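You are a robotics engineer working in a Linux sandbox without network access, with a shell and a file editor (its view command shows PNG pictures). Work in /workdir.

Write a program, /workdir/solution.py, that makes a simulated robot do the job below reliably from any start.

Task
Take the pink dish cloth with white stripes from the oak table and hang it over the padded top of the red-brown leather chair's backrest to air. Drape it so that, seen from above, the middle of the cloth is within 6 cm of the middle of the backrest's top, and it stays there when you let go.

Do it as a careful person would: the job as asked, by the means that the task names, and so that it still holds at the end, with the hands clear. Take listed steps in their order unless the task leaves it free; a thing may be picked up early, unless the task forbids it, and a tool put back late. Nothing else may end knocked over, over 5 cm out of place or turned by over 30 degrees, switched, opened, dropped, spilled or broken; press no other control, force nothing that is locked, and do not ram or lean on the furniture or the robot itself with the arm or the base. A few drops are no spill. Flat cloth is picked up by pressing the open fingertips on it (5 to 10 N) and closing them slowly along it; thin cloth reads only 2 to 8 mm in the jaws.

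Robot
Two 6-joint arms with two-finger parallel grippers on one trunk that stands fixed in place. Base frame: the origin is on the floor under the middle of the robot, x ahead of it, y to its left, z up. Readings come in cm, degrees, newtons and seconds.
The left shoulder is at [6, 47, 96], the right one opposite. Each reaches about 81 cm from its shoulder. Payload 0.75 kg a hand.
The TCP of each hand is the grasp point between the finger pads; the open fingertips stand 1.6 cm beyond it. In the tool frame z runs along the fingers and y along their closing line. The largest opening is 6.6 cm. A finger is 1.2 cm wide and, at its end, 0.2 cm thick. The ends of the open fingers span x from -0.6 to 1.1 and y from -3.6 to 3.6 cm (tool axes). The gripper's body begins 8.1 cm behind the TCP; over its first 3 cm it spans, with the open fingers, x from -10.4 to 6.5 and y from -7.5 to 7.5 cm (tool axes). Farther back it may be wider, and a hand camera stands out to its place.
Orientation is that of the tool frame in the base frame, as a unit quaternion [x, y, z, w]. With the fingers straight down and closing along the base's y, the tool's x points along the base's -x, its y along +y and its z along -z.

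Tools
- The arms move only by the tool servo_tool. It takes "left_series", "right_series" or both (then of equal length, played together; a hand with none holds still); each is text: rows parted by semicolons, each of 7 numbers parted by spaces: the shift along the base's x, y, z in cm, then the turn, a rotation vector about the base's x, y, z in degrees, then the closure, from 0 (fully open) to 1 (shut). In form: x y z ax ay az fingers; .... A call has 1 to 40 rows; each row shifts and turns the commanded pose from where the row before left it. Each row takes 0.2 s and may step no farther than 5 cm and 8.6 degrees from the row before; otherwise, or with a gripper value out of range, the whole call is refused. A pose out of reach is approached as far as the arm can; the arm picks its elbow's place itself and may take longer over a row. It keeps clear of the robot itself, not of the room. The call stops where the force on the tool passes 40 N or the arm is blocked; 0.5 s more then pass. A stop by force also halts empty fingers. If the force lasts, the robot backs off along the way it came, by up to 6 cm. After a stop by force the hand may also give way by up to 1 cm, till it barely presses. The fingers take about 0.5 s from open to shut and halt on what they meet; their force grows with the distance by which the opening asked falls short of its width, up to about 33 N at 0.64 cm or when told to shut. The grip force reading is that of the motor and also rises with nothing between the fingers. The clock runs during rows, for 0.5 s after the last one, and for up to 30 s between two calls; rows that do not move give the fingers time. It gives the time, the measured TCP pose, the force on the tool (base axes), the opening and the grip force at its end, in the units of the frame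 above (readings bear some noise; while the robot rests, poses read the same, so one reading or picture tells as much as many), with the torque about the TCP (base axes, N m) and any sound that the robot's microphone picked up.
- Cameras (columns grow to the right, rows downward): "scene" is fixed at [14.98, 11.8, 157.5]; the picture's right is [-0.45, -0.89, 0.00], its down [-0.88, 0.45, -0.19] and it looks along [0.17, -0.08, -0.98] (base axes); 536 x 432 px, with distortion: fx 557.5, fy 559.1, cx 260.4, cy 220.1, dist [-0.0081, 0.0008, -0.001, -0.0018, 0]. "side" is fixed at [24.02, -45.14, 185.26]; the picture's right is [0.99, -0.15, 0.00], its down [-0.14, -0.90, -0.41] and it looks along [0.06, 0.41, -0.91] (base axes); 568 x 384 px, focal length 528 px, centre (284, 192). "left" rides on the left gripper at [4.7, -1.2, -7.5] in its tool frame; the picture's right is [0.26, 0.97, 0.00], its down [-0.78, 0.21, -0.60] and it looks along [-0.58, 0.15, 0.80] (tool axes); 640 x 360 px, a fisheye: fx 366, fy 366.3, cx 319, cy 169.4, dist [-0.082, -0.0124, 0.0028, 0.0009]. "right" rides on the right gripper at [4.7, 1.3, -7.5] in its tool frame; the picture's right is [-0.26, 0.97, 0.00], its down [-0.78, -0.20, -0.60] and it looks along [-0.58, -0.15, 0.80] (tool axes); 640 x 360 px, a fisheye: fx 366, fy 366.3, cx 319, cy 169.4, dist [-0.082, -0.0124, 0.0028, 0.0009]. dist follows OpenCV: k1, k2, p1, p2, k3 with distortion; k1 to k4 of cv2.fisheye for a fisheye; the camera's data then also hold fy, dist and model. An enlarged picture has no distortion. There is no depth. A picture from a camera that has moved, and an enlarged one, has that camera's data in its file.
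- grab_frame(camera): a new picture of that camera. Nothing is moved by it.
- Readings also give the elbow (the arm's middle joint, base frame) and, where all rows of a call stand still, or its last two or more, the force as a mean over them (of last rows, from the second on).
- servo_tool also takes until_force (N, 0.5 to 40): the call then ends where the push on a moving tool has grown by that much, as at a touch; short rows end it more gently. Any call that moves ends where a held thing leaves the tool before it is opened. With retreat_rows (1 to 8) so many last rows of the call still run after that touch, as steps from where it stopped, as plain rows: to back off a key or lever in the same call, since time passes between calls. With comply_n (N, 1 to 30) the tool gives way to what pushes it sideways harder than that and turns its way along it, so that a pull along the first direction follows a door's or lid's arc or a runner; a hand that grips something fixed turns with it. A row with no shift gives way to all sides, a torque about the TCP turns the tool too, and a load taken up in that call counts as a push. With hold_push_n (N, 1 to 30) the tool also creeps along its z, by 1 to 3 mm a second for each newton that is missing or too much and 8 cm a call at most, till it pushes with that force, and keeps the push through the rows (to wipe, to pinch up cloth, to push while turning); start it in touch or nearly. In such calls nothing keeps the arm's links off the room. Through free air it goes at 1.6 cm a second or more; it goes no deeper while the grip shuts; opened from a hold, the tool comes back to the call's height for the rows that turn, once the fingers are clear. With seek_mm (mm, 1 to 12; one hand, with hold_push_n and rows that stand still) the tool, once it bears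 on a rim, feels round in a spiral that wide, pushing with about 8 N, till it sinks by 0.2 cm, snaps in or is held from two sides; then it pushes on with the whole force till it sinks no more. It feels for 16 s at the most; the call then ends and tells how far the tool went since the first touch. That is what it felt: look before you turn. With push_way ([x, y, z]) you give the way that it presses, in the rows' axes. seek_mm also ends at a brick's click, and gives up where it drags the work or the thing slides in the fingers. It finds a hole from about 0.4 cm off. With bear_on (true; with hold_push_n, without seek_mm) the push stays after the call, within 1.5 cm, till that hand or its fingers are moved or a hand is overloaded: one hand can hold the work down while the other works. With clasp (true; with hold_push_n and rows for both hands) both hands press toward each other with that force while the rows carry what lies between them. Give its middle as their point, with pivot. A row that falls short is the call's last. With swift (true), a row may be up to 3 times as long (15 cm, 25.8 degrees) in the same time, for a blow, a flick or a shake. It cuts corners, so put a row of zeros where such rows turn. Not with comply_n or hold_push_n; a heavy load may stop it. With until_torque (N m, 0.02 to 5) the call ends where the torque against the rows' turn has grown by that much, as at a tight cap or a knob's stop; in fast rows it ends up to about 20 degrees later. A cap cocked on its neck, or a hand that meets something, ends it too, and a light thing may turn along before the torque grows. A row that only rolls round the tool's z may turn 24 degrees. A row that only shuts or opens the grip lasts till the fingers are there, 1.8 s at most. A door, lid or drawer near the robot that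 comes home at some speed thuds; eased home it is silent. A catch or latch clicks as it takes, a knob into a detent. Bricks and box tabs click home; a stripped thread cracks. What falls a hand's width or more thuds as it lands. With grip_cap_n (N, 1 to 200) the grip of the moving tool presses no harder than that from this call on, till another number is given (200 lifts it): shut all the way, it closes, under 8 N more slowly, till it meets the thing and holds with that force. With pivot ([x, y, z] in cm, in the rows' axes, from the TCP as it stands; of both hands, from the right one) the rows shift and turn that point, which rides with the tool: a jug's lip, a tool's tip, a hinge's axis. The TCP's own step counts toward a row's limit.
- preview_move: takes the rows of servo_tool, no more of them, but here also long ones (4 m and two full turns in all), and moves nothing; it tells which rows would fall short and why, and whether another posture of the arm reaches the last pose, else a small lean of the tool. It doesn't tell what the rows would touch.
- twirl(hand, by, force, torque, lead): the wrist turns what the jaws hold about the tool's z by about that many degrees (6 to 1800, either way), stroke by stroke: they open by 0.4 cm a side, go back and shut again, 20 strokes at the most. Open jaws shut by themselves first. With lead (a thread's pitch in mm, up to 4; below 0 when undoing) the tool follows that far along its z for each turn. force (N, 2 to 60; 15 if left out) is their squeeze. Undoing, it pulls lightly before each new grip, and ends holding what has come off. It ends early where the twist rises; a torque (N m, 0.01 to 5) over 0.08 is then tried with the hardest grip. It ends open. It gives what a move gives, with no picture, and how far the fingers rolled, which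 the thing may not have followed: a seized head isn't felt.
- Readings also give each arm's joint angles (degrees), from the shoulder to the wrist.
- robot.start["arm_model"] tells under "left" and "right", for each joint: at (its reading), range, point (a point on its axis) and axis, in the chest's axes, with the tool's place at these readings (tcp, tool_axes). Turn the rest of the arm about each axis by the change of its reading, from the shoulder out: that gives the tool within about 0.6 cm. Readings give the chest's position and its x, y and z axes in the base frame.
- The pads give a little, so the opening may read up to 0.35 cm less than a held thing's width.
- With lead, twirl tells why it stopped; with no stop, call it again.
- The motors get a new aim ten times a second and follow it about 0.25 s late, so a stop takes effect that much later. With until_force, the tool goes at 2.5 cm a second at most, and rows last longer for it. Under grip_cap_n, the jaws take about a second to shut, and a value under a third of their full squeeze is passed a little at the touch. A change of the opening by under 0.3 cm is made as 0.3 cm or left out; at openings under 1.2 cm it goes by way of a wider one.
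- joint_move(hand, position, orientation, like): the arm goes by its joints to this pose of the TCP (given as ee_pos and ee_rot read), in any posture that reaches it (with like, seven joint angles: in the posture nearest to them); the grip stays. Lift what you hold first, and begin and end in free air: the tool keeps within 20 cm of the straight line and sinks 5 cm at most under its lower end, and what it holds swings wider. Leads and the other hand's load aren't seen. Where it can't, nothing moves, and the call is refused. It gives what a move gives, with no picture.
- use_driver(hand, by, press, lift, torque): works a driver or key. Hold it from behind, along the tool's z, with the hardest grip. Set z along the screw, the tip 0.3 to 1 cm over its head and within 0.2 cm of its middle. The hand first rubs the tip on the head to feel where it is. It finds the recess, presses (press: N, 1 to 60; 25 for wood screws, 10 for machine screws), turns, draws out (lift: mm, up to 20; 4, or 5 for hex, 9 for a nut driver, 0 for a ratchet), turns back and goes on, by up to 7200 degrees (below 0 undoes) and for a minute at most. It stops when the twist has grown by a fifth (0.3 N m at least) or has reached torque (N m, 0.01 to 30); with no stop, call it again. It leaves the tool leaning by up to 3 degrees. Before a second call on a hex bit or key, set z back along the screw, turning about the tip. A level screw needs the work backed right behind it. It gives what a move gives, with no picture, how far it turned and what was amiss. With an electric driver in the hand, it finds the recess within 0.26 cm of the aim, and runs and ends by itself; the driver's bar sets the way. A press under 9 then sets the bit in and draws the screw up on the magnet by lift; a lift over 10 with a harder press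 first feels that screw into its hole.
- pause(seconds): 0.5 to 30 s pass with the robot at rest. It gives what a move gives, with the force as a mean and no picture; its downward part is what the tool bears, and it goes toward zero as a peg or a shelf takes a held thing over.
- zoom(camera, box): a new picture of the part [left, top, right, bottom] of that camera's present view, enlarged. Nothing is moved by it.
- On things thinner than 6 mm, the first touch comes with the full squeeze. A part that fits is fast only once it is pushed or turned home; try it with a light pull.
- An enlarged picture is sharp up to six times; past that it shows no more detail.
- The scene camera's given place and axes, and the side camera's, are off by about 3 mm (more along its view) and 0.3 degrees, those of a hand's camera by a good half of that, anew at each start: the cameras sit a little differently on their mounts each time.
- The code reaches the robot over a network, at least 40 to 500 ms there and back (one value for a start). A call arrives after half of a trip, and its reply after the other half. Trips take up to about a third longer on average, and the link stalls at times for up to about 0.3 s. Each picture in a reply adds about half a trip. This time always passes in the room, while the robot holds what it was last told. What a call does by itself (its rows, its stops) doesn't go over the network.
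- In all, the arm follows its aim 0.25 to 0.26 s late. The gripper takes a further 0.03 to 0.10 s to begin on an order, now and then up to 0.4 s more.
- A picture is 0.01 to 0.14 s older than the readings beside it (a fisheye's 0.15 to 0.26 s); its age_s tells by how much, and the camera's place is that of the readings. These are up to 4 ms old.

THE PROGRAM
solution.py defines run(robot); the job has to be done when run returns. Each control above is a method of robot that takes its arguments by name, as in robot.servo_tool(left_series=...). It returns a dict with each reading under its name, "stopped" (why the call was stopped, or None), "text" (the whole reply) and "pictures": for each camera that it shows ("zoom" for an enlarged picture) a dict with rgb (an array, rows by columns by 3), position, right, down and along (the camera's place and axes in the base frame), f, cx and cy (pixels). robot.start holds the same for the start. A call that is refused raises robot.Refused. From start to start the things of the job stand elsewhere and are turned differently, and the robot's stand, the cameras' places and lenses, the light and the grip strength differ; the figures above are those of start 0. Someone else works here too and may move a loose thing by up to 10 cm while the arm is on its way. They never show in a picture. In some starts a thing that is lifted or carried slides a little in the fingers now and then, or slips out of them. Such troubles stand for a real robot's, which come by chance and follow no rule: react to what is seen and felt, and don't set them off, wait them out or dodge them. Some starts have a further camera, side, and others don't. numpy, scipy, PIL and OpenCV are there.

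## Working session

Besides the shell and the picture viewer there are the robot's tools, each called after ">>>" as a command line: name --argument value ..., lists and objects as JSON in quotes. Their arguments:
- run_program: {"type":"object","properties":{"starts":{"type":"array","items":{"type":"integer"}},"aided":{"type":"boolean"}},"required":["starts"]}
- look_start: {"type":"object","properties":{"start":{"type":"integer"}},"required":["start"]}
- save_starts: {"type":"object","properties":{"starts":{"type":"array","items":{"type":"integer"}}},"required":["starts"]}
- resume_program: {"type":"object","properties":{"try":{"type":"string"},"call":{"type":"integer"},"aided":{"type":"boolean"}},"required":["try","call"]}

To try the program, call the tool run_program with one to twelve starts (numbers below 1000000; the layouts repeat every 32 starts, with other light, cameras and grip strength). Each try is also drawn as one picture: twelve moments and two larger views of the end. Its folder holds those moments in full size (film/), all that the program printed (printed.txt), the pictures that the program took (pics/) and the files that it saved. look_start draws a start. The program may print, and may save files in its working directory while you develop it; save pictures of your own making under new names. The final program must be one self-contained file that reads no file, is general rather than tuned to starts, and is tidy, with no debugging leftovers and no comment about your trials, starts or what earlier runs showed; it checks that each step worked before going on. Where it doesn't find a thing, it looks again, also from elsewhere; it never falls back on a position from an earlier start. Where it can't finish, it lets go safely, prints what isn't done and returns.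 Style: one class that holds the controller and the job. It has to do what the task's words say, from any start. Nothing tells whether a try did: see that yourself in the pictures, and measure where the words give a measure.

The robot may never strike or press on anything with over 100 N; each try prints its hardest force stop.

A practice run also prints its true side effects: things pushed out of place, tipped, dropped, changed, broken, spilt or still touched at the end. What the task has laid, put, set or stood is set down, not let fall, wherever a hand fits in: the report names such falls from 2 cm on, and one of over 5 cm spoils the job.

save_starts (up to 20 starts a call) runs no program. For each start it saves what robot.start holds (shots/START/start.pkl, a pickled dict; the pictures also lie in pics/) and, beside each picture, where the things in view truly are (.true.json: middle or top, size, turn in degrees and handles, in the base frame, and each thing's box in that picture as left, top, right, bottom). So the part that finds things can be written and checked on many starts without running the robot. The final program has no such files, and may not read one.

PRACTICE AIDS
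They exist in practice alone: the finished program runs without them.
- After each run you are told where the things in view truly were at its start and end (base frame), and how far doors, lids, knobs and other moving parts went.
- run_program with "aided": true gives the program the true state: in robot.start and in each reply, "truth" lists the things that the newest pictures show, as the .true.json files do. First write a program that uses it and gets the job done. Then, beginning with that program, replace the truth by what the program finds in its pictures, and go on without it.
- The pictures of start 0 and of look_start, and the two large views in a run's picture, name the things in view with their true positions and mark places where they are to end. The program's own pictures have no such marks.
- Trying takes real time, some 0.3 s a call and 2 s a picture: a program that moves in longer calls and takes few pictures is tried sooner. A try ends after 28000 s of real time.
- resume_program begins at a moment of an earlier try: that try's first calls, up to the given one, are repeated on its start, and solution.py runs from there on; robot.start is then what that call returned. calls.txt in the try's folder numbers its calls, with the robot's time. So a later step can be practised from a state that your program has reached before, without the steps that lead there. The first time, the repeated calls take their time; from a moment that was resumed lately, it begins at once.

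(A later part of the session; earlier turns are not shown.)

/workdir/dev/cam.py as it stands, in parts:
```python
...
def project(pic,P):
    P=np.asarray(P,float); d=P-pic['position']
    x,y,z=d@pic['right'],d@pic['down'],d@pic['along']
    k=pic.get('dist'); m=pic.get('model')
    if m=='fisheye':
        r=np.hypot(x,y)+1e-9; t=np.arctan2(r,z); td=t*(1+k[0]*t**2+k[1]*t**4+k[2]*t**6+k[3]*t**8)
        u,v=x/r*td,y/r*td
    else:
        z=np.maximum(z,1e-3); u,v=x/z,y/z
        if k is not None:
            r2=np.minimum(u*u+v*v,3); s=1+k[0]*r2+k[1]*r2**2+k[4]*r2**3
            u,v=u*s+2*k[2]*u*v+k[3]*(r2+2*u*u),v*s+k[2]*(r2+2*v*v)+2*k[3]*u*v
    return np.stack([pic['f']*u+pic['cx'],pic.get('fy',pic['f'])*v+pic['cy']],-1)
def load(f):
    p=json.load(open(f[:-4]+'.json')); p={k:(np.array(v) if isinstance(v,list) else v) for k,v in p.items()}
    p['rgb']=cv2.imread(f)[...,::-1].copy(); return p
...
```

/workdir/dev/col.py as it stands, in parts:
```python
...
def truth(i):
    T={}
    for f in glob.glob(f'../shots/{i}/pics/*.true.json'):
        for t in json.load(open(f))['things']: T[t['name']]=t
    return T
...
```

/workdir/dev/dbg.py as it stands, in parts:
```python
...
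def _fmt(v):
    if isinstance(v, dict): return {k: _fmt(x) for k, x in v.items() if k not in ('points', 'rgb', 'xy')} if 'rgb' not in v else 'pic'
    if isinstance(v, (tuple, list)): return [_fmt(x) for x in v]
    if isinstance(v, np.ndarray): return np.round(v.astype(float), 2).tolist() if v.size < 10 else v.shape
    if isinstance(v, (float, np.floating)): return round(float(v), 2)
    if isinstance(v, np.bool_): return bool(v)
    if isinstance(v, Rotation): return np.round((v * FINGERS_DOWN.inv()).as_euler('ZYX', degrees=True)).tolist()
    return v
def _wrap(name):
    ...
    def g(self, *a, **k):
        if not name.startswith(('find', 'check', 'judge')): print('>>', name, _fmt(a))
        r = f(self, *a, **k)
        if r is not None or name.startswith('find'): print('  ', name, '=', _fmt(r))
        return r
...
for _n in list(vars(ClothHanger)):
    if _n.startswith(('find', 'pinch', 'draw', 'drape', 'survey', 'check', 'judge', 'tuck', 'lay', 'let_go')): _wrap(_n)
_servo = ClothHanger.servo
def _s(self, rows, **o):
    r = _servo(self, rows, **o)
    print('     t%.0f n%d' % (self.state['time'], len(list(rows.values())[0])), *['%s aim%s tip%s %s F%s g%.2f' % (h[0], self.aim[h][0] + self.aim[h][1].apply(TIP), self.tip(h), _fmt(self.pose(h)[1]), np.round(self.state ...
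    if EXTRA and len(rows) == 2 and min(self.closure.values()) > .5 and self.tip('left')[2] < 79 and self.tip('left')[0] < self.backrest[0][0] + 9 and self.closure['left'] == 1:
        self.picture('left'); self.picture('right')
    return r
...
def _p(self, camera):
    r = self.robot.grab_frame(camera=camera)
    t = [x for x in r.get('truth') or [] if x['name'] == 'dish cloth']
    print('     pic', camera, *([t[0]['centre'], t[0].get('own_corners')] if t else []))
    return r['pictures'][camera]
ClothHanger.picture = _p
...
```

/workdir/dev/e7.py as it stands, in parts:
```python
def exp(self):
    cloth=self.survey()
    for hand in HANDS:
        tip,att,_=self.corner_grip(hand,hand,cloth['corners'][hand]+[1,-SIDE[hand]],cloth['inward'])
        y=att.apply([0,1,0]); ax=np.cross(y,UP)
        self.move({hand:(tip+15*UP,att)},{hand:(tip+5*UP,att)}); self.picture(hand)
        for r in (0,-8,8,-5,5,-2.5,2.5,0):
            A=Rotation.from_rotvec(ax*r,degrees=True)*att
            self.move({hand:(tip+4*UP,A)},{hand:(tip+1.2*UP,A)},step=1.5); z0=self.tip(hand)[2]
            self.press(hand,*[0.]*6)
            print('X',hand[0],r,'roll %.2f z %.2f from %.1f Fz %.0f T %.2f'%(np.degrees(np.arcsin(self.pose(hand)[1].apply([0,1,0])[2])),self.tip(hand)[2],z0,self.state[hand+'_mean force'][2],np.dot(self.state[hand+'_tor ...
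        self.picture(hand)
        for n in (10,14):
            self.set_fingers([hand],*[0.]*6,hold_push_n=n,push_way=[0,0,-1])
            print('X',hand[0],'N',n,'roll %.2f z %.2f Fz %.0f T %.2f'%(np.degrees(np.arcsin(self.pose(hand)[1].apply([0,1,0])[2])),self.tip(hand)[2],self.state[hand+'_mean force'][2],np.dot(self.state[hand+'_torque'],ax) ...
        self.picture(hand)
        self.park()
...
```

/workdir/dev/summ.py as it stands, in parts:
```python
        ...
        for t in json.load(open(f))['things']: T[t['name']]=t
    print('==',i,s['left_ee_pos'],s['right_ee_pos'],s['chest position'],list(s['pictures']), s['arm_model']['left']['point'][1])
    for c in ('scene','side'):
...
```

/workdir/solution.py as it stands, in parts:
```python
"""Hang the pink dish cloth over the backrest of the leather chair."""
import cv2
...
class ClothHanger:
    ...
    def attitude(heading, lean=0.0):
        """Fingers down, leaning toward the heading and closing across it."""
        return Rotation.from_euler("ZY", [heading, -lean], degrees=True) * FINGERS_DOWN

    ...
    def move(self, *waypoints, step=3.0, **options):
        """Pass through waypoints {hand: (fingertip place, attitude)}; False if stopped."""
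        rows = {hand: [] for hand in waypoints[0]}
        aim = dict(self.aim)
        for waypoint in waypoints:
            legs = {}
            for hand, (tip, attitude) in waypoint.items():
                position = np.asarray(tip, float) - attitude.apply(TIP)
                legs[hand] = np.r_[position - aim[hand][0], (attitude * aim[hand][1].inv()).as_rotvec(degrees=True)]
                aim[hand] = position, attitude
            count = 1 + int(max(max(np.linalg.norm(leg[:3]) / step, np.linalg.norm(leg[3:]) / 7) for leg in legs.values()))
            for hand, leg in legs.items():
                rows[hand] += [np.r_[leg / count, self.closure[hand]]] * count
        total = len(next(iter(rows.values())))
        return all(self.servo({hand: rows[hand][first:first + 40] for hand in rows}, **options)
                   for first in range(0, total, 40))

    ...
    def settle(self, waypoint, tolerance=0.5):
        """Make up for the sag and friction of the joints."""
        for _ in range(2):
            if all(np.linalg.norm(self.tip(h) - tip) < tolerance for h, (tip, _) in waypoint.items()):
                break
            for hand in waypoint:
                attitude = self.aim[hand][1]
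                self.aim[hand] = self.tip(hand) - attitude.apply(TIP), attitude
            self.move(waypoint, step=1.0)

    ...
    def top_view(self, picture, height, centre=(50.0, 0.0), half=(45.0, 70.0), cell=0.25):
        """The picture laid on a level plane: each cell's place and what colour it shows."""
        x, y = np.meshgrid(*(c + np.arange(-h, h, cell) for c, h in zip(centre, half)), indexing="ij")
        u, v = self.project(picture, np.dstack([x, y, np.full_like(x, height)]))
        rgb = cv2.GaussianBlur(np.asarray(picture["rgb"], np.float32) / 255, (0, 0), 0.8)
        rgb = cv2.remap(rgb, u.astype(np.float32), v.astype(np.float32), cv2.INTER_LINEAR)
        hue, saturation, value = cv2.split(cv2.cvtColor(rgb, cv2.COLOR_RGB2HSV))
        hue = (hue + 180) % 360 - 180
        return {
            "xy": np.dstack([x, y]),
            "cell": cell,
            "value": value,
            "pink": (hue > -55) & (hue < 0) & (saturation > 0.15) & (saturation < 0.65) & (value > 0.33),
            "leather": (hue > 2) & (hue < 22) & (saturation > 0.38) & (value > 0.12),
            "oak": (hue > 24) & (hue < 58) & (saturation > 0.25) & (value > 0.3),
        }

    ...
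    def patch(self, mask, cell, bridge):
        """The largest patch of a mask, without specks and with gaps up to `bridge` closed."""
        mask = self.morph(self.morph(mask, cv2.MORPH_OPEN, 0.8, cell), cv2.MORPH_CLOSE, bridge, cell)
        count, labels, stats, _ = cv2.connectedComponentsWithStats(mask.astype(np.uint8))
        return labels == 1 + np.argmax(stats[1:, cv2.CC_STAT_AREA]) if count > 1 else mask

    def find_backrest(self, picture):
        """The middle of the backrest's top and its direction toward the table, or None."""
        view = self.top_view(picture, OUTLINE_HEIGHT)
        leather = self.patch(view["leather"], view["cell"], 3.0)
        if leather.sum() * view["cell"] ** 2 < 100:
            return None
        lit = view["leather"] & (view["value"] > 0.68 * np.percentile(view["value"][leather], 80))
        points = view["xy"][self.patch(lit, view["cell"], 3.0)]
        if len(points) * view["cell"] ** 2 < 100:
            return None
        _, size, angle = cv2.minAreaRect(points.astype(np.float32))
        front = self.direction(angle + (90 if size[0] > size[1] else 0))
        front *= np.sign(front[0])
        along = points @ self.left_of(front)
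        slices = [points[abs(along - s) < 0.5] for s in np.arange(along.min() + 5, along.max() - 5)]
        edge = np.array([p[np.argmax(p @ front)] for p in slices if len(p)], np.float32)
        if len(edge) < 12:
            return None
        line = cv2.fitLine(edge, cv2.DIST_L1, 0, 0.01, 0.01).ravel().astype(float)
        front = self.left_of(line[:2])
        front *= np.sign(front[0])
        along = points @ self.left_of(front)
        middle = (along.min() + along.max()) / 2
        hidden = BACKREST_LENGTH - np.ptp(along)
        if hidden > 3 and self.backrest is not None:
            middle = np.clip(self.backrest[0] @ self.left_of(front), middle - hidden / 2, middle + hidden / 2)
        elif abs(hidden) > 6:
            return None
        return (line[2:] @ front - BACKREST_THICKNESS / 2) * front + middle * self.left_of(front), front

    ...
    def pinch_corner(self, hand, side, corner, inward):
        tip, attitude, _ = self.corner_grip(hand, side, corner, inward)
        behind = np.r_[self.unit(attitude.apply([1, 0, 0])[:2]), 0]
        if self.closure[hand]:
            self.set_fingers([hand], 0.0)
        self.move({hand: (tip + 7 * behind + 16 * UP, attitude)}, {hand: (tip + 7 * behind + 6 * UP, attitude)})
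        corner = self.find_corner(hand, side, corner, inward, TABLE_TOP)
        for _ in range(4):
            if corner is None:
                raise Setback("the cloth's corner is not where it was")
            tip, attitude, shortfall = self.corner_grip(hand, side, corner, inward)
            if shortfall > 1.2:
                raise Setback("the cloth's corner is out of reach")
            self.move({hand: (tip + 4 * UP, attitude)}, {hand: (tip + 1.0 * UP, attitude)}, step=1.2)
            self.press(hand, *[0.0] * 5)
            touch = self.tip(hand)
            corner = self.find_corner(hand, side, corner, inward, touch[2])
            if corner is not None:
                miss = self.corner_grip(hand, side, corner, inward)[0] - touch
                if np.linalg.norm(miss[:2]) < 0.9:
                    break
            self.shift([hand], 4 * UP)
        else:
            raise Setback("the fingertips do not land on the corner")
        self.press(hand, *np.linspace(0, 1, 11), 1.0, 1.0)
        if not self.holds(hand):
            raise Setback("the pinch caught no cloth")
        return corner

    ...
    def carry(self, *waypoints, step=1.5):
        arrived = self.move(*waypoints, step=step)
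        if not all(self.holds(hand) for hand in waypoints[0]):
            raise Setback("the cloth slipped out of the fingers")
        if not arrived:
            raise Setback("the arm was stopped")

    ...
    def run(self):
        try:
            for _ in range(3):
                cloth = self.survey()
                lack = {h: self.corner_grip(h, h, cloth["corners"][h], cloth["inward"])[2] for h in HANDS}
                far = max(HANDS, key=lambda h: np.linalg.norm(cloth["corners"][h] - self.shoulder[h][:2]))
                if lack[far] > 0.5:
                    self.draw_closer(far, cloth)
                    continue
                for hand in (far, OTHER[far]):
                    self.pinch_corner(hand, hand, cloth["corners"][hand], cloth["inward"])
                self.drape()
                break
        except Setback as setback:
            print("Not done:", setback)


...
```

View /workdir/dev/m.png

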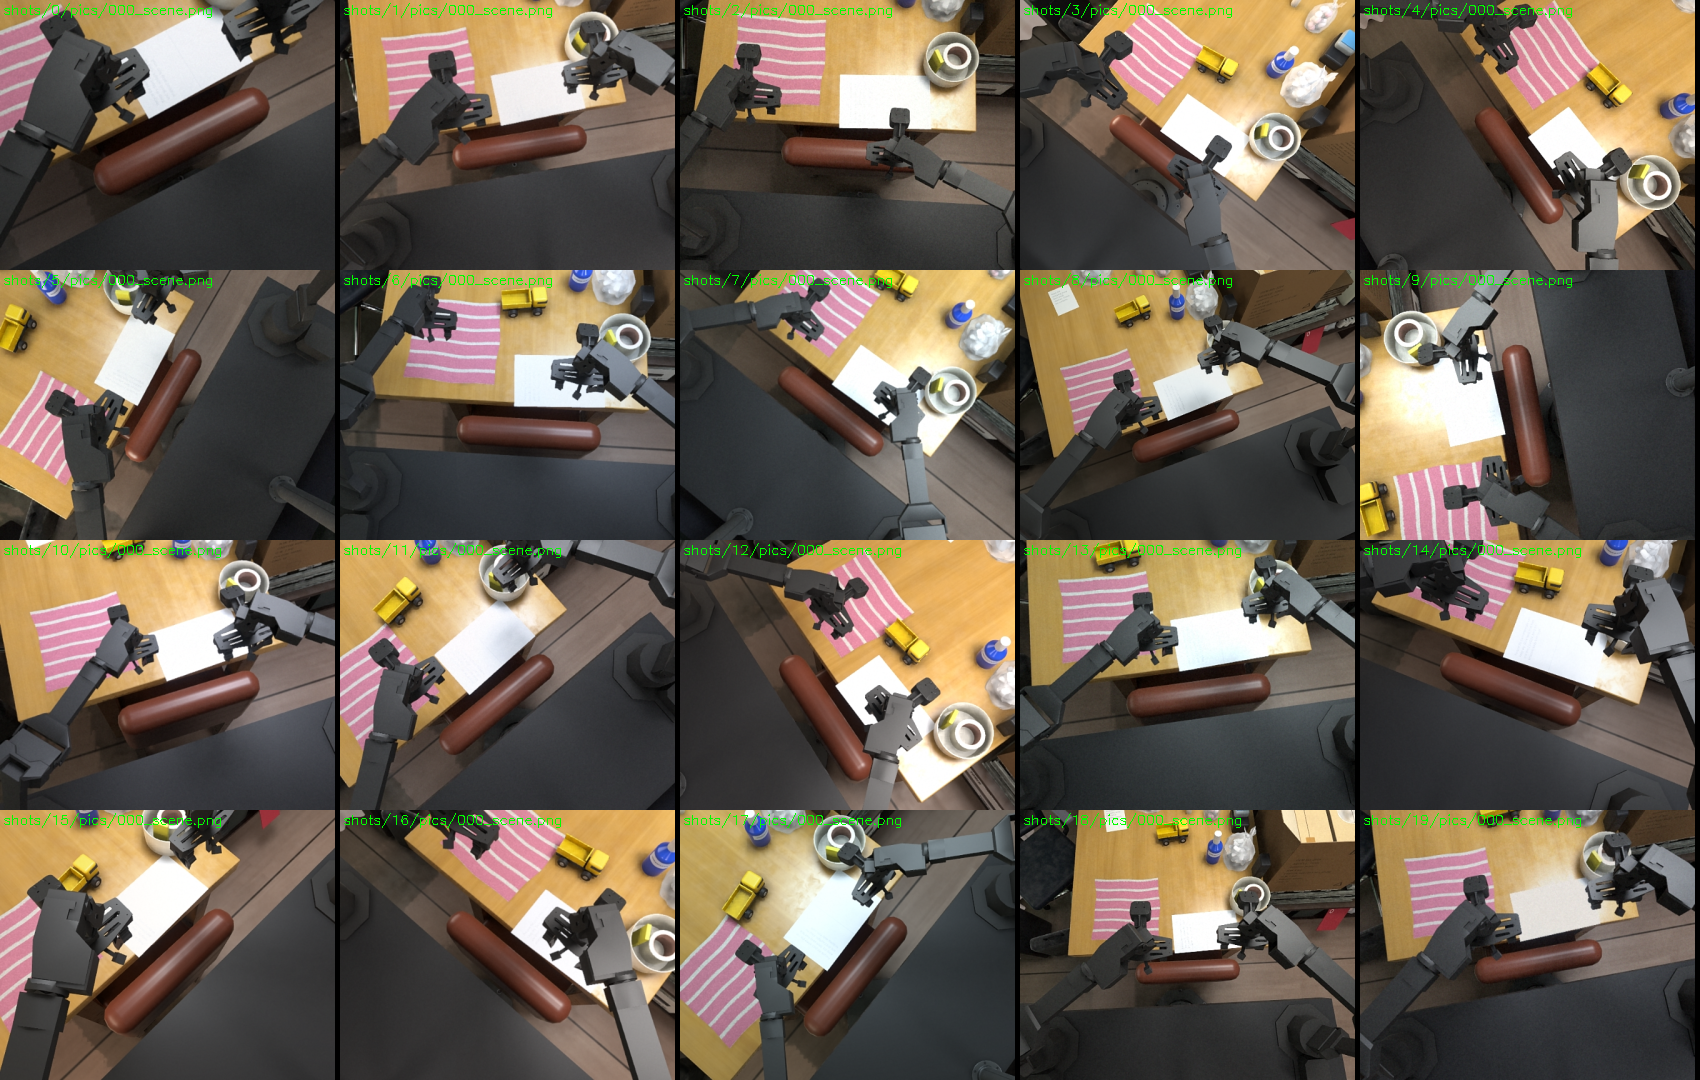

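```bash
cd /workdir && cp dev/main.py dev/main_v1.py && cat > dev/main.py <<'EOF'
"""Hang the pink dish cloth over the backrest of the leather chair."""
import cv2
import numpy as np
from scipy.spatial import ConvexHull
from scipy.spatial.transform import Rotation
from scipy.stats import siegelslopes

HANDS = ("left", "right")
SIDE = {"left": 1.0, "right": -1.0}
OTHER = {"left": "right", "right": "left"}
UP = np.array([0.0, 0.0, 1.0])

# The robot (cm, degrees, newtons).
FINGERS_DOWN = Rotation.from_quat([0, 1, 0, 0])
TIP = np.array([0.8, 0.0, 1.6])  # between the fingertips, in the tool frame
WRIST = np.array([0.0, 0.0, -20.0])  # the wrist joint, in the tool frame
WRIST_REACH = 58.6
HALF_OPENING = 3.3
EASY_LEAN = 43
MAX_LEAN_ON_TABLE = 48
MAX_LEAN_IN_AIR = 75
DECK_EDGE_X = 18.0
PRESSING = {"hold_push_n": 5, "push_way": [0, 0, -1]}

# The sizes of the things (cm).
TABLE_TOP = 76.0
BACKREST_TOP = 76.5
BACKREST_THICKNESS = 10.0
BACKREST_LENGTH = 48.0
OUTLINE_HEIGHT = 72.0
CLOTH_SIDE = 30.0
HANG = 24.0  # what hangs below the fingertips from a pinch at the cloth's edge


class Setback(Exception):
    pass


class ClothHanger:
    def __init__(self, robot):
        self.robot = robot
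        self.state = robot.start
        chest = np.array(robot.start["chest position"])
        self.shoulder = {h: chest + [6.0, 47.0 * SIDE[h], 0.0] for h in HANDS}
        self.closure = {h: 0.0 for h in HANDS}
        self.aim = {h: self.pose(h) for h in HANDS}
        self.backrest = None
        self.table_edge = None

    # ------------------------------------------------------------ geometry

    @staticmethod
    def unit(vector):
        return np.asarray(vector, float) / np.linalg.norm(vector)

    @staticmethod
    def left_of(direction):
        return np.array([-direction[1], direction[0]])

    @staticmethod
    def heading(direction):
        return np.degrees(np.arctan2(direction[1], direction[0]))

    @staticmethod
    def direction(heading):
        return np.array([np.cos(np.radians(heading)), np.sin(np.radians(heading))])

    @staticmethod
    def attitude(heading, lean=0.0):
        """Fingers down, leaning toward the heading and closing across it."""
        return Rotation.from_euler("ZY", [heading, -lean], degrees=True) * FINGERS_DOWN

    def reaching_attitude(self, hand, tip, closing, max_lean, min_lean=0):
        """The most upright attitude that reaches the tip and closes about along `closing`, and the lack of reach."""
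        wanted = self.heading(closing) - 90 * SIDE[hand]
        offset = np.asarray(tip) - self.shoulder[hand]
        headings, leans = np.meshgrid(np.linspace(wanted, self.heading(offset), 31),
                                      np.arange(min_lean, max_lean + 1))
        sin, cos = np.sin(np.radians(leans)), np.cos(np.radians(leans))
        across, _, along = TIP - WRIST
        back = along * sin - across * cos
        distance = np.linalg.norm([offset[0] - back * np.cos(np.radians(headings)),
                                   offset[1] - back * np.sin(np.radians(headings)),
                                   offset[2] + along * cos + across * sin], axis=0)
        shortfall = np.maximum(distance - WRIST_REACH, 0)
        best = np.argmin(1000 * shortfall + leans + 0.01 * (headings - wanted) ** 2)
        return self.attitude(headings.flat[best], leans.flat[best]), shortfall.flat[best]

    def lack_of_reach(self, hand, place, max_lean):
        return self.reaching_attitude(hand, np.r_[place[:2], TABLE_TOP], [1, 0], max_lean)[1]

    # -------------------------------------------------------------- motion

    def pose(self, hand):
        """The measured place of the fingertips and attitude of the hand."""
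        attitude = Rotation.from_quat(self.state[hand + "_ee_rot"])
        return self.state[hand + "_ee_pos"] + attitude.apply(TIP), attitude

    def tip(self, hand):
        return self.pose(hand)[0]

    def roll(self, hand):
        """The slope of the line from one fingertip to the other."""
        return np.degrees(np.arcsin(self.pose(hand)[1].apply([0, 1, 0])[2]))

    def holds(self, hand):
        return self.closure[hand] == 1 and self.state[hand + "_finger_gap"] > 0.05

    def servo(self, rows, **options):
        """Play rows {hand: [(fingertip place, attitude, closure)]}; False if stopped."""
        series = {}
        for hand, hand_rows in rows.items():
            steps = []
            for tip, attitude, closure in hand_rows:
                last_tip, last_attitude = self.aim[hand]
                shift = tip - attitude.apply(TIP) - last_tip + last_attitude.apply(TIP)
                steps.append(np.r_[shift, (attitude * last_attitude.inv()).as_rotvec(degrees=True), closure])
                self.aim[hand], self.closure[hand] = (tip, attitude), closure
            series[hand + "_series"] = ";".join(" ".join(f"{v:.3f}" for v in step) for step in steps)
        self.state = self.robot.servo_tool(**series, **options)
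        for hand in rows:
            if self.state["stopped"]:
                self.aim[hand] = self.pose(hand)
            elif "hold_push_n" in options:  # the push leaves the command a little below the surface
                self.aim[hand] = np.r_[self.aim[hand][0][:2], self.tip(hand)[2] - 1.5], self.aim[hand][1]
        return not self.state["stopped"]

    def move(self, *waypoints, step=3.0, **options):
        """Pass through waypoints {hand: (fingertip place, attitude)}; False if stopped."""
        rows = {hand: [] for hand in waypoints[0]}
        for start, end in zip((self.aim, *waypoints), waypoints):
            shifts = {h: np.asarray(end[h][0], float) - start[h][0] for h in rows}
            turns = {h: (end[h][1] * start[h][1].inv()).as_rotvec() for h in rows}
            count = 1 + int(max(max(np.linalg.norm(shifts[h]) / step, np.linalg.norm(turns[h]) / 0.12) for h in rows))
            for h in rows:
                rows[h] += [(start[h][0] + t * shifts[h], Rotation.from_rotvec(t * turns[h]) * start[h][1], self.closure[h])
                            for t in np.arange(1, count + 1) / count]
        total = len(next(iter(rows.values())))
        return all(self.servo({hand: rows[hand][first:first + 40] for hand in rows}, **options)
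                   for first in range(0, total, 40))

    def shift(self, hands, offset, step=1.5, **options):
        return self.move({h: (self.aim[h][0] + offset, self.aim[h][1]) for h in hands}, step=step, **options)

    def settle(self, waypoint, tolerance=0.5):
        """Make up for the sag and friction of the joints."""
        for _ in range(2):
            off = {h: pose for h, pose in waypoint.items() if np.linalg.norm(self.tip(h) - pose[0]) > tolerance}
            if off:
                self.aim.update({h: (self.tip(h), self.aim[h][1]) for h in off})
                self.move(off, step=1.0)

    def set_fingers(self, hands, closures, **options):
        return self.servo({hand: [(*self.aim[hand], c) for c in closures] for hand in hands}, **options)

    def park(self, hands=HANDS):
        rise = {h: (np.r_[self.tip(h)[:2], max(self.tip(h)[2], TABLE_TOP + 18)], self.aim[h][1]) for h in hands}
        aside = {h: ([28.0, 42.0 * SIDE[h], TABLE_TOP + 24], self.attitude(-30 * SIDE[h])) for h in hands}
        self.move(rise, aside)

    def press(self, hand):
        """Lower the fingertips until they bear on what is under them."""
        for _ in range(4):
            height = self.tip(hand)[2]
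            if not self.set_fingers([hand], [self.closure[hand]] * 4, **PRESSING):
                break
            if abs(height - self.tip(hand)[2]) < 0.1:
                return
        raise Setback("the fingertips find no firm rest")

    def rock(self, hand, angle):
        """Change the roll by this angle while the fingertips press."""
        tip, attitude = self.aim[hand]
        axis = self.unit(np.cross(attitude.apply([0, 1, 0]), UP))
        self.servo({hand: [(tip, Rotation.from_rotvec(t * angle * axis, degrees=True) * attitude, 0.0)
                           for t in (0.25, 0.5, 0.75, 1, 1, 1)]}, **PRESSING)
        return self.roll(hand), self.tip(hand)[2]

    def find_level(self, hand):
        """The roll at which both fingertips touch: there the hand stands lowest."""
        (roll_a, height_a), (roll_b, height_b) = self.rock(hand, 7), self.rock(hand, -14)
        return np.clip((roll_a + roll_b) / 2 - np.degrees((height_a - height_b) / (2 * HALF_OPENING)), -6, 6)

    # -------------------------------------------------------------- vision

    def picture(self, camera):
        return self.robot.grab_frame(camera=camera)["pictures"][camera]

    @staticmethod
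    def project(picture, points):
        rays = points - picture["position"]
        x, y, z = (rays @ picture[axis] for axis in ("right", "down", "along"))
        k = picture.get("dist", np.zeros(5))
        if picture.get("model") == "fisheye":
            radius = np.hypot(x, y) + 1e-9
            angle = np.minimum(np.arctan2(radius, z), 1.5)
            scale = angle * np.polyval([*k[3::-1], 1], angle ** 2) / radius
            u, v = x * scale, y * scale
        else:
            x, y = (np.clip(c / np.maximum(z, 1e-3), -2, 2) for c in (x, y))
            r2 = x * x + y * y
            scale = np.polyval([k[4], k[1], k[0], 1], r2)
            u = x * scale + 2 * k[2] * x * y + k[3] * (r2 + 2 * x * x)
            v = y * scale + 2 * k[3] * x * y + k[2] * (r2 + 2 * y * y)
        return picture["f"] * u + picture["cx"], picture.get("fy", picture["f"]) * v + picture["cy"]

    def top_view(self, picture, height, centre=(50.0, 0.0), half=(45.0, 70.0), cell=0.25):
        """The picture laid on a level plane: each cell's place and what colour it shows."""
        x, y = np.meshgrid(*(c + np.arange(-h, h, cell) for c, h in zip(centre, half)), indexing="ij")
        u, v = self.project(picture, np.dstack([x, y, np.full_like(x, height)]))
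        rgb = cv2.GaussianBlur(np.asarray(picture["rgb"], np.float32) / 255, (0, 0), 0.8)
        rgb = cv2.remap(rgb, u.astype(np.float32), v.astype(np.float32), cv2.INTER_LINEAR)
        hue, saturation, value = cv2.split(cv2.cvtColor(rgb, cv2.COLOR_RGB2HSV))
        hue = (hue + 180) % 360 - 180
        return {
            "xy": np.dstack([x, y]),
            "cell": cell,
            "value": value,
            "pink": (hue > -55) & (hue < 0) & (saturation > 0.15) & (saturation < 0.65) & (value > 0.33),
            "leather": (hue > 2) & (hue < 22) & (saturation > 0.38) & (value > 0.12),
            "oak": (hue > 24) & (hue < 58) & (saturation > 0.25) & (value > 0.3),
        }

    @staticmethod
    def morph(mask, operation, size, cell):
        width = int(size / cell) | 1
        kernel = cv2.getStructuringElement(cv2.MORPH_ELLIPSE, (width, width))
        return cv2.morphologyEx(mask.astype(np.uint8), operation, kernel) > 0

    def patch(self, mask, cell, bridge=3.0):
        """The largest patch of a mask, without specks and with gaps up to `bridge` closed."""
        mask = self.morph(self.morph(mask, cv2.MORPH_OPEN, 0.8, cell), cv2.MORPH_CLOSE, bridge, cell)
        count, labels, stats, _ = cv2.connectedComponentsWithStats(mask.astype(np.uint8))
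        return labels == 1 + np.argmax(stats[1:, cv2.CC_STAT_AREA]) if count > 1 else mask

    def find_backrest(self, picture):
        """The middle of the backrest's top and its direction toward the table, or None."""
        view = self.top_view(picture, OUTLINE_HEIGHT)
        leather = self.patch(view["leather"], view["cell"])
        if leather.sum() * view["cell"] ** 2 < 100:
            return None
        lit = view["leather"] & (view["value"] > 0.68 * np.percentile(view["value"][leather], 80))
        points = view["xy"][self.patch(lit, view["cell"])]
        if len(points) * view["cell"] ** 2 < 100:
            return None
        _, size, angle = cv2.minAreaRect(points.astype(np.float32))
        front = self.direction(angle + (90 if size[0] > size[1] else 0))
        front *= np.sign(front[0])
        along = points @ self.left_of(front)
        slices = [points[abs(along - s) < 0.5] for s in np.arange(along.min() + 5, along.max() - 5)]
        edge = np.array([p[np.argmax(p @ front)] for p in slices if len(p)], np.float32)
        if len(edge) < 12:
            return None
        line = cv2.fitLine(edge, cv2.DIST_L1, 0, 0.01, 0.01).ravel().astype(float)
        front = self.left_of(line[:2])
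        front *= np.sign(front[0])
        along = points @ self.left_of(front)
        middle = (along.min() + along.max()) / 2
        hidden = BACKREST_LENGTH - np.ptp(along)
        if hidden > 3 and self.backrest is not None:
            middle = np.clip(self.backrest[0] @ self.left_of(front), middle - hidden / 2, middle + hidden / 2)
        elif abs(hidden) > 6:
            return None
        return (line[2:] @ front - BACKREST_THICKNESS / 2) * front + middle * self.left_of(front), front

    def find_table_edge(self, picture):
        """The line x(y) where the bright table top begins, or None."""
        view = self.top_view(picture, TABLE_TOP)
        oak = self.patch(view["oak"], view["cell"])
        value = cv2.blur(view["value"], (3, 3))
        rise = np.roll(value, -2, axis=0) - np.roll(value, 2, axis=0)
        edge = []
        for column in np.flatnonzero(oak.any(axis=0))[::4]:
            first = max(np.argmax(oak[:, column]) - 4, 3)
            row = first + np.argmax(rise[first:first + 16, column])
            if rise[row, column] > 0.12 and value[row - 3, column] > 0:
                edge.append(view["xy"][row, column])
        if len(edge) < 15:
            return None
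        return np.poly1d(tuple(siegelslopes(*np.transpose(edge))))

    def find_cloth(self, picture):
        """What a picture shows of the cloth, or None."""
        view = self.top_view(picture, TABLE_TOP)
        points = view["xy"][self.patch(view["pink"], view["cell"])]
        area = len(points) * view["cell"] ** 2
        if area < 25:
            return None
        middle, size, angle = cv2.minAreaRect(points.astype(np.float32))
        flat = min(size) > 0.8 * CLOTH_SIDE and ConvexHull(points).volume > 0.85 * np.prod(size)
        return {"points": points, "middle": np.array(middle), "area": area, "flat": flat,
                "inward": self.direction((angle + 45) % 90 - 45)}

    def cloth_around(self, hand, place, radius):
        """The points of the cloth that a hand's camera sees around this place and at its height."""
        view = self.top_view(self.picture(hand), place[2], place[:2], (radius, radius), 0.15)
        pink = self.morph(view["pink"], cv2.MORPH_OPEN, 0.5, view["cell"])
        return view["xy"][pink & self.morph(self.patch(pink, view["cell"]), cv2.MORPH_DILATE, 1.0, view["cell"])]

    # ----------------------------------------------------------------- job

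    def look_down_at(self, place):
        hand = "left" if place[1] > 0 else "right"
        heading = self.heading(place - self.shoulder[hand][:2])
        attitude = self.attitude(heading - 14 * SIDE[hand])
        self.move({hand: (np.r_[place - 25 * self.direction(heading), TABLE_TOP + 32], attitude)})
        return self.picture(hand)

    def survey(self):
        self.park()
        scene = self.picture("scene")
        self.backrest = self.find_backrest(scene)
        self.table_edge = self.find_table_edge(scene)
        cloth = self.find_cloth(scene) or self.find_cloth(self.picture("left"))
        for _ in range(2):
            if not cloth["flat"]:
                cloth = self.find_cloth(self.look_down_at(cloth["middle"])) or cloth
        return cloth

    def plan_grip(self, hand, points, outward, inward):
        """The pose farthest outward in which both open fingertips stand well on these points."""
        if len(points) < 400:
            raise Setback("the cloth is not where it was")
        normals, offsets = np.hsplit(ConvexHull(points).equations, [2])
        closing = inward
        for _ in range(2):
            margins = 1.3 + HALF_OPENING * abs(normals @ closing) + 0.8 * (normals @ self.left_of(closing)) ** 4
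            inside = points[(points @ normals.T + offsets.T + margins).max(axis=1) < 0]
            if not len(inside):
                raise Setback("there is no room on the cloth for the fingertips")
            tip = np.r_[inside[np.argmax(inside @ outward)], TABLE_TOP]
            attitude = self.reaching_attitude(hand, tip, inward, MAX_LEAN_ON_TABLE)[0]
            closing = attitude.apply([0, 1, 0])[:2]
        return tip, attitude

    def approach(self, hand, grip, outward, inward):
        """Hover with the camera on a grip until a close look agrees with it; gives the cloth's points there."""
        for _ in range(3):
            tip, attitude = grip
            hover = tip + np.r_[7 * self.unit(attitude.apply([1, 0, 0])[:2]), 6]
            over = [{hand: (hover + 9 * UP, attitude)}] if np.linalg.norm(hover - self.tip(hand)) > 15 else []
            if not self.move(*over, {hand: (hover, attitude)}):
                raise Setback("the arm was stopped")
            points = self.cloth_around(hand, tip, 14.0)
            grip = self.plan_grip(hand, points, outward, inward)
            if np.linalg.norm(grip[0] - tip) < 3.5:
                return points
        raise Setback("the cloth is not where it was")

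    def touch(self, hand, grip):
        tip, attitude = grip
        if self.lack_of_reach(hand, tip, MAX_LEAN_ON_TABLE) > 0.5:
            raise Setback("the cloth is out of reach")
        if not self.move({hand: (tip + 5 * UP, attitude)}, {hand: (tip + 0.8 * UP, attitude)}, step=1.2):
            raise Setback("the arm was stopped")
        self.press(hand)

    def pinch(self, hand, grip, outward, inward):
        """Set both fingertips on the cloth, check their place by the camera, and close them along it."""
        level, bias = None, np.zeros(3)
        for _ in range(4):
            self.touch(hand, (grip[0] + bias, grip[1]))
            if level is None:
                level = self.find_level(hand) - 0.5 * np.sign(grip[1].apply([0, 1, 0])[:2] @ outward)
            for _ in range(3):
                if abs(level - self.roll(hand)) > 0.5:
                    self.rock(hand, level - self.roll(hand))
            bias[:2] = np.clip(grip[0] + bias - self.tip(hand), -0.6, 0.6)[:2]
            grip = self.plan_grip(hand, self.cloth_around(hand, self.tip(hand), 9.0), outward, inward)
            miss = (grip[0] - self.tip(hand))[:2]
            if np.linalg.norm(miss - 0.5 * self.unit(outward)) < 1.1:
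                break
            self.shift([hand], 6.5 * UP)
        else:
            raise Setback("the fingertips do not land on the corner")
        self.set_fingers([hand], [*np.linspace(0, 1, 11), 1.0, 1.0], **PRESSING)
        if not self.holds(hand):
            raise Setback("the pinch caught no cloth")

    def draw_closer(self, hand, grip):
        """Slide the cloth under this hand's fingertips until the other hand reaches that spot."""
        goal = grip[0].copy()
        while self.lack_of_reach(OTHER[hand], goal[:2] + [0.5, 1.0 * SIDE[hand]], EASY_LEAN) > 0:
            goal += [-0.25 * (goal[0] > self.table_edge(goal[1]) + 6.0), -0.15 * SIDE[hand], 0]
        self.touch(hand, grip)
        self.shift([hand], (goal - self.tip(hand)) * [1, 1, 0], step=0.4, **PRESSING)
        self.shift([hand], 7 * UP)

    def take_by_corners(self, cloth):
        inward = cloth["inward"]
        outward = {h: SIDE[h] * self.left_of(inward) - inward for h in HANDS}
        near = "left" if cloth["middle"][1] > 0 else "right"
        far = OTHER[near]
        grip = first = self.plan_grip(near, cloth["points"], outward[far], inward)
        for _ in range(3):
            points = self.approach(near, grip, outward[far], inward)
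            far_grip = self.plan_grip(far, points, outward[far], inward)
            if self.lack_of_reach(far, far_grip[0], EASY_LEAN) < 0.4:
                break
            self.draw_closer(near, self.plan_grip(near, points, outward[far], inward))
            grip = np.r_[self.tip(near)[:2], TABLE_TOP], grip[1]
        grip = self.plan_grip(near, cloth["points"] + (grip[0] - first[0])[:2] * [0.5, 1], outward[near], inward)
        points = self.approach(near, grip, outward[near], inward)
        tip, attitude = far_grip
        self.move({far: (tip + attitude.apply([0, 0, -8]) + 10 * UP, attitude)})
        self.pinch(far, far_grip, outward[far], inward)
        self.pinch(near, self.plan_grip(near, points, outward[near], inward), outward[near], inward)

    def edge_pose(self, middle, height, facing, span):
        pose = {}
        for hand in HANDS:
            tip = np.r_[middle + SIDE[hand] * span / 2 * self.left_of(facing), height]
            apart = int(np.clip(2.5 * (27 - span), 5, 35))
            pose[hand] = tip, self.reaching_attitude(hand, tip, facing, MAX_LEAN_IN_AIR, apart)[0]
        return pose

    def carry(self, *waypoints, step=1.5):
        arrived = self.move(*waypoints, step=step)
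        if not all(self.holds(hand) for hand in waypoints[0]):
            raise Setback("the cloth slipped out of the fingers")
        if not arrived:
            raise Setback("the arm was stopped")

    def drape(self):
        left, right = (self.tip(hand)[:2] for hand in HANDS)
        start, span = (left + right) / 2, np.linalg.norm(left - right) - 1.2
        facing = -self.left_of(self.unit(left - right))
        clear = BACKREST_TOP + HANG + 6
        self.carry(*(self.edge_pose(start, z, facing, span) for z in np.linspace(TABLE_TOP + 5, clear, 5)))
        self.backrest = self.find_backrest(self.picture("scene")) or self.backrest
        middle, front = self.backrest
        half = BACKREST_THICKNESS / 2

        def at(ahead, above):
            return self.edge_pose(middle + ahead * front, BACKREST_TOP + above, front, span)

        before = middle + 16 * front
        self.carry(*(self.edge_pose(start + t * (before - start), clear, self.unit(facing + t * (front - facing)), span)
                     for t in np.linspace(0.2, 1, 5)), step=2.0)
        self.settle(at(16, HANG + 4), 1.5)
        behind = -half - min((middle[0] - half - DECK_EDGE_X) / 2, 3.0)
        self.carry(at(half, HANG + 3), at(behind - 2, HANG + 2), at(behind - 1, HANG - 2), at(behind, HANG - 6),
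                   at(behind, 12), step=1.0)
        gap = half + 1.9
        self.carry(at(0, 8), at(gap + 4.0, 4.0), at(gap, 4.0), at(gap, 1.5), step=1.0)
        self.settle(at(gap, 1.0), 0.4)
        self.carry(at(gap, -3.2), step=0.6)
        self.servo({h: [(self.aim[h][0] + rise * UP, self.aim[h][1], np.interp(rise, [2, 7], [0.8, 0.4]))
                        for rise in [0, 0, 0, *np.arange(0, 12, 0.5)]] for h in HANDS})
        self.park()
        self.picture("scene")

    def run(self):
        try:
            self.take_by_corners(self.survey())
            self.drape()
        except Setback as setback:
            print("Not done:", setback)


def run(robot):
    ClothHanger(robot).run()
EOF
python3 - <<'EOF'
import re
p='/workdir/dev/dbg.py'
s=open(p).read()
s=s.replace("self.aim[h][0] + self.aim[h][1].apply(TIP), self.tip(h), _fmt(self.pose(h)[1])","self.aim[h][0], self.tip(h), str(_fmt(self.pose(h)[1]))+' r%.1f z%.2f'%(self.roll(h),self.tip(h)[2])")
s=s.replace("('find', 'pinch', 'draw',","('find', 'plan', 'pinch', 'draw',")
s=s.replace("if not name.startswith(('find', 'check', 'judge'))","if not name.startswith(('find', 'plan', 'check', 'judge'))")
s=s.replace("    if isinstance(v, np.bool_)","    if isinstance(v, np.poly1d): return _fmt(v.c)\n    if isinstance(v, np.bool_)")
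s=s.replace("self.picture('left'); self.picture('right')","self.picture('left')")
open(p,'w').write(s)
EOF
cat dev/t1.py
cat > dev/t2.py <<'EOF'
import sys,pickle,types,time
from main import *
from col import truth
for i in range(20):
    st=pickle.load(open(f'../shots/{i}/start.pkl','rb'))
    c=ClothHanger(types.SimpleNamespace(start=st)); T=truth(i); o=np.array(T['dish cloth']['centre'])-[56.9,26.9,76.1]
    t=time.time()
    out=[]
    for cam in ('scene','side'):
        if cam in st['pictures']:
            e=c.find_table_edge(st['pictures'][cam]); out.append(None if e is None else (round(e(15)-o[0],2),round(e[1],3)))
    print(i,o,out,round(time.time()-t,2))
EOF
cd dev && python3 t2.py
```

```text
import pickle,time; from main import *; from col import truth
class R: pass
for i in range(20):
    r=R(); r.start=pickle.load(open(f'../shots/{i}/start.pkl','rb')); c=ClothHanger(r); T=truth(i)
    g=np.array(T['leather chair']['centre'][:2])-[15,0]
    t=time.time(); b=c.find_backrest(r.start['pictures']['scene']); t=time.time()-t
    view=c.top_view(r.start['pictures']['scene'],72); tb=view['xy'][c.patch(view['oak'],.25,1)]
    cl=c.find_cloth(r.start['pictures']['left']); oc=np.array(T['dish cloth']['own_corners'])[:,:2]
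    print(i,b and (b[0]-g,round(c.heading(b[1]),1)),'%.2fs'%t,'edge %.1f'%(np.percentile(tb[:,0],.3)-g[0]),cl['flat'],cl['area'],round(c.heading(cl['inward'])),cl['corners']['left']-oc[1],cl['corners']['right']-oc[2])
0 [0. 0. 0.] [None, (np.float64(36.25), np.float64(0.0))] 0.08
1 [0. 0. 0.] [(np.float64(46.59), np.float64(-0.278)), (np.float64(36.75), np.float64(0.0))] 0.04
2 [5. 5. 0.] [(np.float64(35.75), np.float64(0.0)), (np.float64(37.52), np.float64(-0.003))] 0.04
3 [5. 5. 0.] [(np.float64(33.76), np.float64(-0.416)), None] 0.04
4 [0. 5. 0.] [(np.float64(39.42), np.float64(-0.58)), (np.float64(36.25), np.float64(0.0))] 0.04
5 [ 0. -5.  0.] [None, (np.float64(32.2), np.float64(0.031))] 0.04
6 [0. 0. 0.] [(np.float64(36.05), np.float64(-0.021)), (np.float64(35.75), np.float64(0.0))] 0.04
7 [0. 0. 0.] [(np.float64(36.0), np.float64(0.0)), (np.float64(37.25), np.float64(0.0))] 0.04
8 [ 0. -5.  0.] [(np.float64(45.57), np.float64(-0.292)), (np.float64(36.25), np.float64(0.0))] 0.04
9 [0. 0. 0.] [(np.float64(41.0), np.float64(-0.5)), (np.float64(44.05), np.float64(0.317))] 0.04
10 [ 5. -5.  0.] [(np.float64(46.89), np.float64(-0.374)), (np.float64(36.25), np.float64(0.0))] 0.04
11 [ 0. -5.  0.] [None, (np.float64(36.0), np.float64(0.0))] 0.04
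12 [ 0. -5.  0.] [(np.float64(36.25), np.float64(0.0)), (np.float64(80.85), np.float64(0.646))] 0.04
13 [ 0. -5.  0.] [(np.float64(50.37), np.float64(-0.468)), (np.float64(36.5), np.float64(0.0))] 0.04
14 [ 0. -5.  0.] [(np.float64(36.25), np.float64(0.0)), (np.float64(75.03), np.float64(1.222))] 0.04
15 [0. 0. 0.] [(np.float64(73.79), np.float64(0.332)), (np.float64(27.75), np.float64(0.0))] 0.04
16 [0. 0. 0.] [(np.float64(43.12), np.float64(-0.565)), (np.float64(36.25), np.float64(0.0))] 0.04
17 [0. 0. 0.] [None, (np.float64(14.77), np.float64(0.019))] 0.04
18 [ 5. -5.  0.] [(np.float64(41.52), np.float64(-0.17)), (np.float64(30.25), np.float64(0.0))] 0.04
19 [0. 0. 0.] [(np.float64(43.84), np.float64(-0.227)), (np.float64(36.12), np.float64(0.0))] 0.04
```

```bash
cd /workdir/dev && python3 - <<'EOF'
s=open('main.py').read()
a=s.index('    def find_table_edge'); b=s.index('    def find_cloth')
s=s[:a]+'''    def find_table_edge(self, picture):
        """The line x(y) where the bright table top begins, or None."""
        view = self.top_view(picture, TABLE_TOP)
        before, after = (np.roll(view["value"], cells, axis=0) for cells in (2, -2))
        rise = (after - before) * (before > 0) * (np.roll(view["oak"], -4, axis=0) & ~np.roll(view["oak"], 12, axis=0))
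        x, y = view["xy"][rise > 0.1].T
        bins = view["xy"][:, 0, 0] - view["cell"] / 2
        slopes = np.arange(-0.4, 0.4, 0.005)
        votes = np.array([np.convolve(np.histogram(x - slope * y, bins, weights=rise[rise > 0.1])[0], [1, 2, 1], "same")
                          for slope in slopes])
        slope, row = np.unravel_index(np.argmax(votes), votes.shape)
        return np.poly1d([slopes[slope], view["xy"][row, 0, 0]]) if votes.max() > 40 else None

'''+s[b:]
s=s.replace("from scipy.stats import siegelslopes\n","")
open('main.py','w').write(s)
EOF
sed -i 's/(round(e(15)-o\[0\],2),round(e\[1\],3))/"%.2f %.3f"%(e(15)-o[0],e[1])/' t2.py; python3 t2.py
```

```text
0 [0. 0. 0.] ['35.75 0.000', '36.33 0.005'] 0.09
1 [0. 0. 0.] ['36.10 -0.010', '36.68 -0.005'] 0.08
2 [5. 5. 0.] ['35.85 -0.010', '37.50 0.000'] 0.08
3 [5. 5. 0.] ['36.28 0.185', '36.85 -0.010'] 0.08
4 [0. 5. 0.] ['35.75 0.000', '35.90 0.010'] 0.09
5 [ 0. -5.  0.] ['35.68 -0.005', '32.93 -0.005'] 0.08
6 [0. 0. 0.] ['35.90 0.010', '35.75 0.000'] 0.09
7 [0. 0. 0.] ['35.83 0.005', '37.08 0.005'] 0.08
8 [ 0. -5.  0.] ['35.68 -0.005', '36.25 0.000'] 0.08
9 [0. 0. 0.] ['35.75 0.000', '36.50 0.000'] 0.08
10 [ 5. -5.  0.] ['36.25 0.000', '36.25 0.000'] 0.08
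11 [ 0. -5.  0.] ['36.08 0.005', '36.00 0.000'] 0.08
12 [ 0. -5.  0.] ['36.25 0.000', '36.00 0.000'] 0.08
13 [ 0. -5.  0.] ['36.75 0.000', '36.50 0.000'] 0.09
14 [ 0. -5.  0.] ['36.08 0.005', '36.35 -0.010'] 0.08
15 [0. 0. 0.] ['36.25 0.000', '36.08 0.005'] 0.08
16 [0. 0. 0.] ['35.83 0.005', '36.18 -0.005'] 0.09
17 [0. 0. 0.] ['36.25 0.000', '36.50 0.000'] 0.08
18 [ 5. -5.  0.] ['13.40 0.010', '30.88 -0.025'] 0.08
19 [0. 0. 0.] ['36.25 0.000', '36.05 -0.030'] 0.08
```

```bash
cd /workdir/dev && python3 - <<'EOF'
s=open('main.py').read()
s=s.replace('''        view = self.top_view(picture, TABLE_TOP)
        before, after''','''        view = self.top_view(picture, TABLE_TOP, self.backrest[0] + [23.0, 0.0], (20.0, 50.0))
        before, after''')
s=s.replace("self.table_edge(goal[1]) + 6.0","self.table_edge(goal[1]) + 5.2")
open('main.py','w').write(s)
EOF
sed -i 's/    t=time.time()/    t=time.time(); c.backrest=(o[:2]+[26.3,0],np.array([1.,0]))/' t2.py; python3 t2.py; cat main.py dbg.py > ../solution.py
```

```text
0 [0. 0. 0.] ['35.80 0.000', '36.38 0.005'] 0.04
1 [0. 0. 0.] ['35.90 -0.010', '36.73 -0.005'] 0.03
2 [5. 5. 0.] ['35.80 0.000', '37.48 -0.005'] 0.04
3 [5. 5. 0.] ['35.98 0.195', '36.90 -0.010'] 0.03
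4 [0. 5. 0.] ['35.62 0.005', '36.05 0.000'] 0.04
5 [ 0. -5.  0.] ['35.73 -0.005', '32.90 -0.010'] 0.04
6 [0. 0. 0.] ['35.88 0.005', '35.55 0.000'] 0.04
7 [0. 0. 0.] ['35.80 0.000', '37.12 0.005'] 0.03
8 [ 0. -5.  0.] ['35.48 -0.005', '36.12 0.005'] 0.04
9 [0. 0. 0.] ['35.65 -0.010', '36.55 0.000'] 0.03
10 [ 5. -5.  0.] ['36.05 0.000', '36.30 0.000'] 0.04
11 [ 0. -5.  0.] ['35.80 0.000', '36.05 0.000'] 0.04
12 [ 0. -5.  0.] ['36.23 -0.005', '36.05 0.000'] 0.03
13 [ 0. -5.  0.] ['36.80 0.000', '36.55 0.000'] 0.04
14 [ 0. -5.  0.] ['36.12 0.005', '36.40 -0.010'] 0.04
15 [0. 0. 0.] ['36.30 0.000', '36.12 0.005'] 0.04
16 [0. 0. 0.] ['35.88 0.005', '36.23 -0.005'] 0.04
17 [0. 0. 0.] ['36.30 0.000', '36.38 0.005'] 0.04
18 [ 5. -5.  0.] ['40.75 -0.170', '31.95 -0.090'] 0.03
19 [0. 0. 0.] ['36.05 0.000', '36.10 -0.030'] 0.03
```

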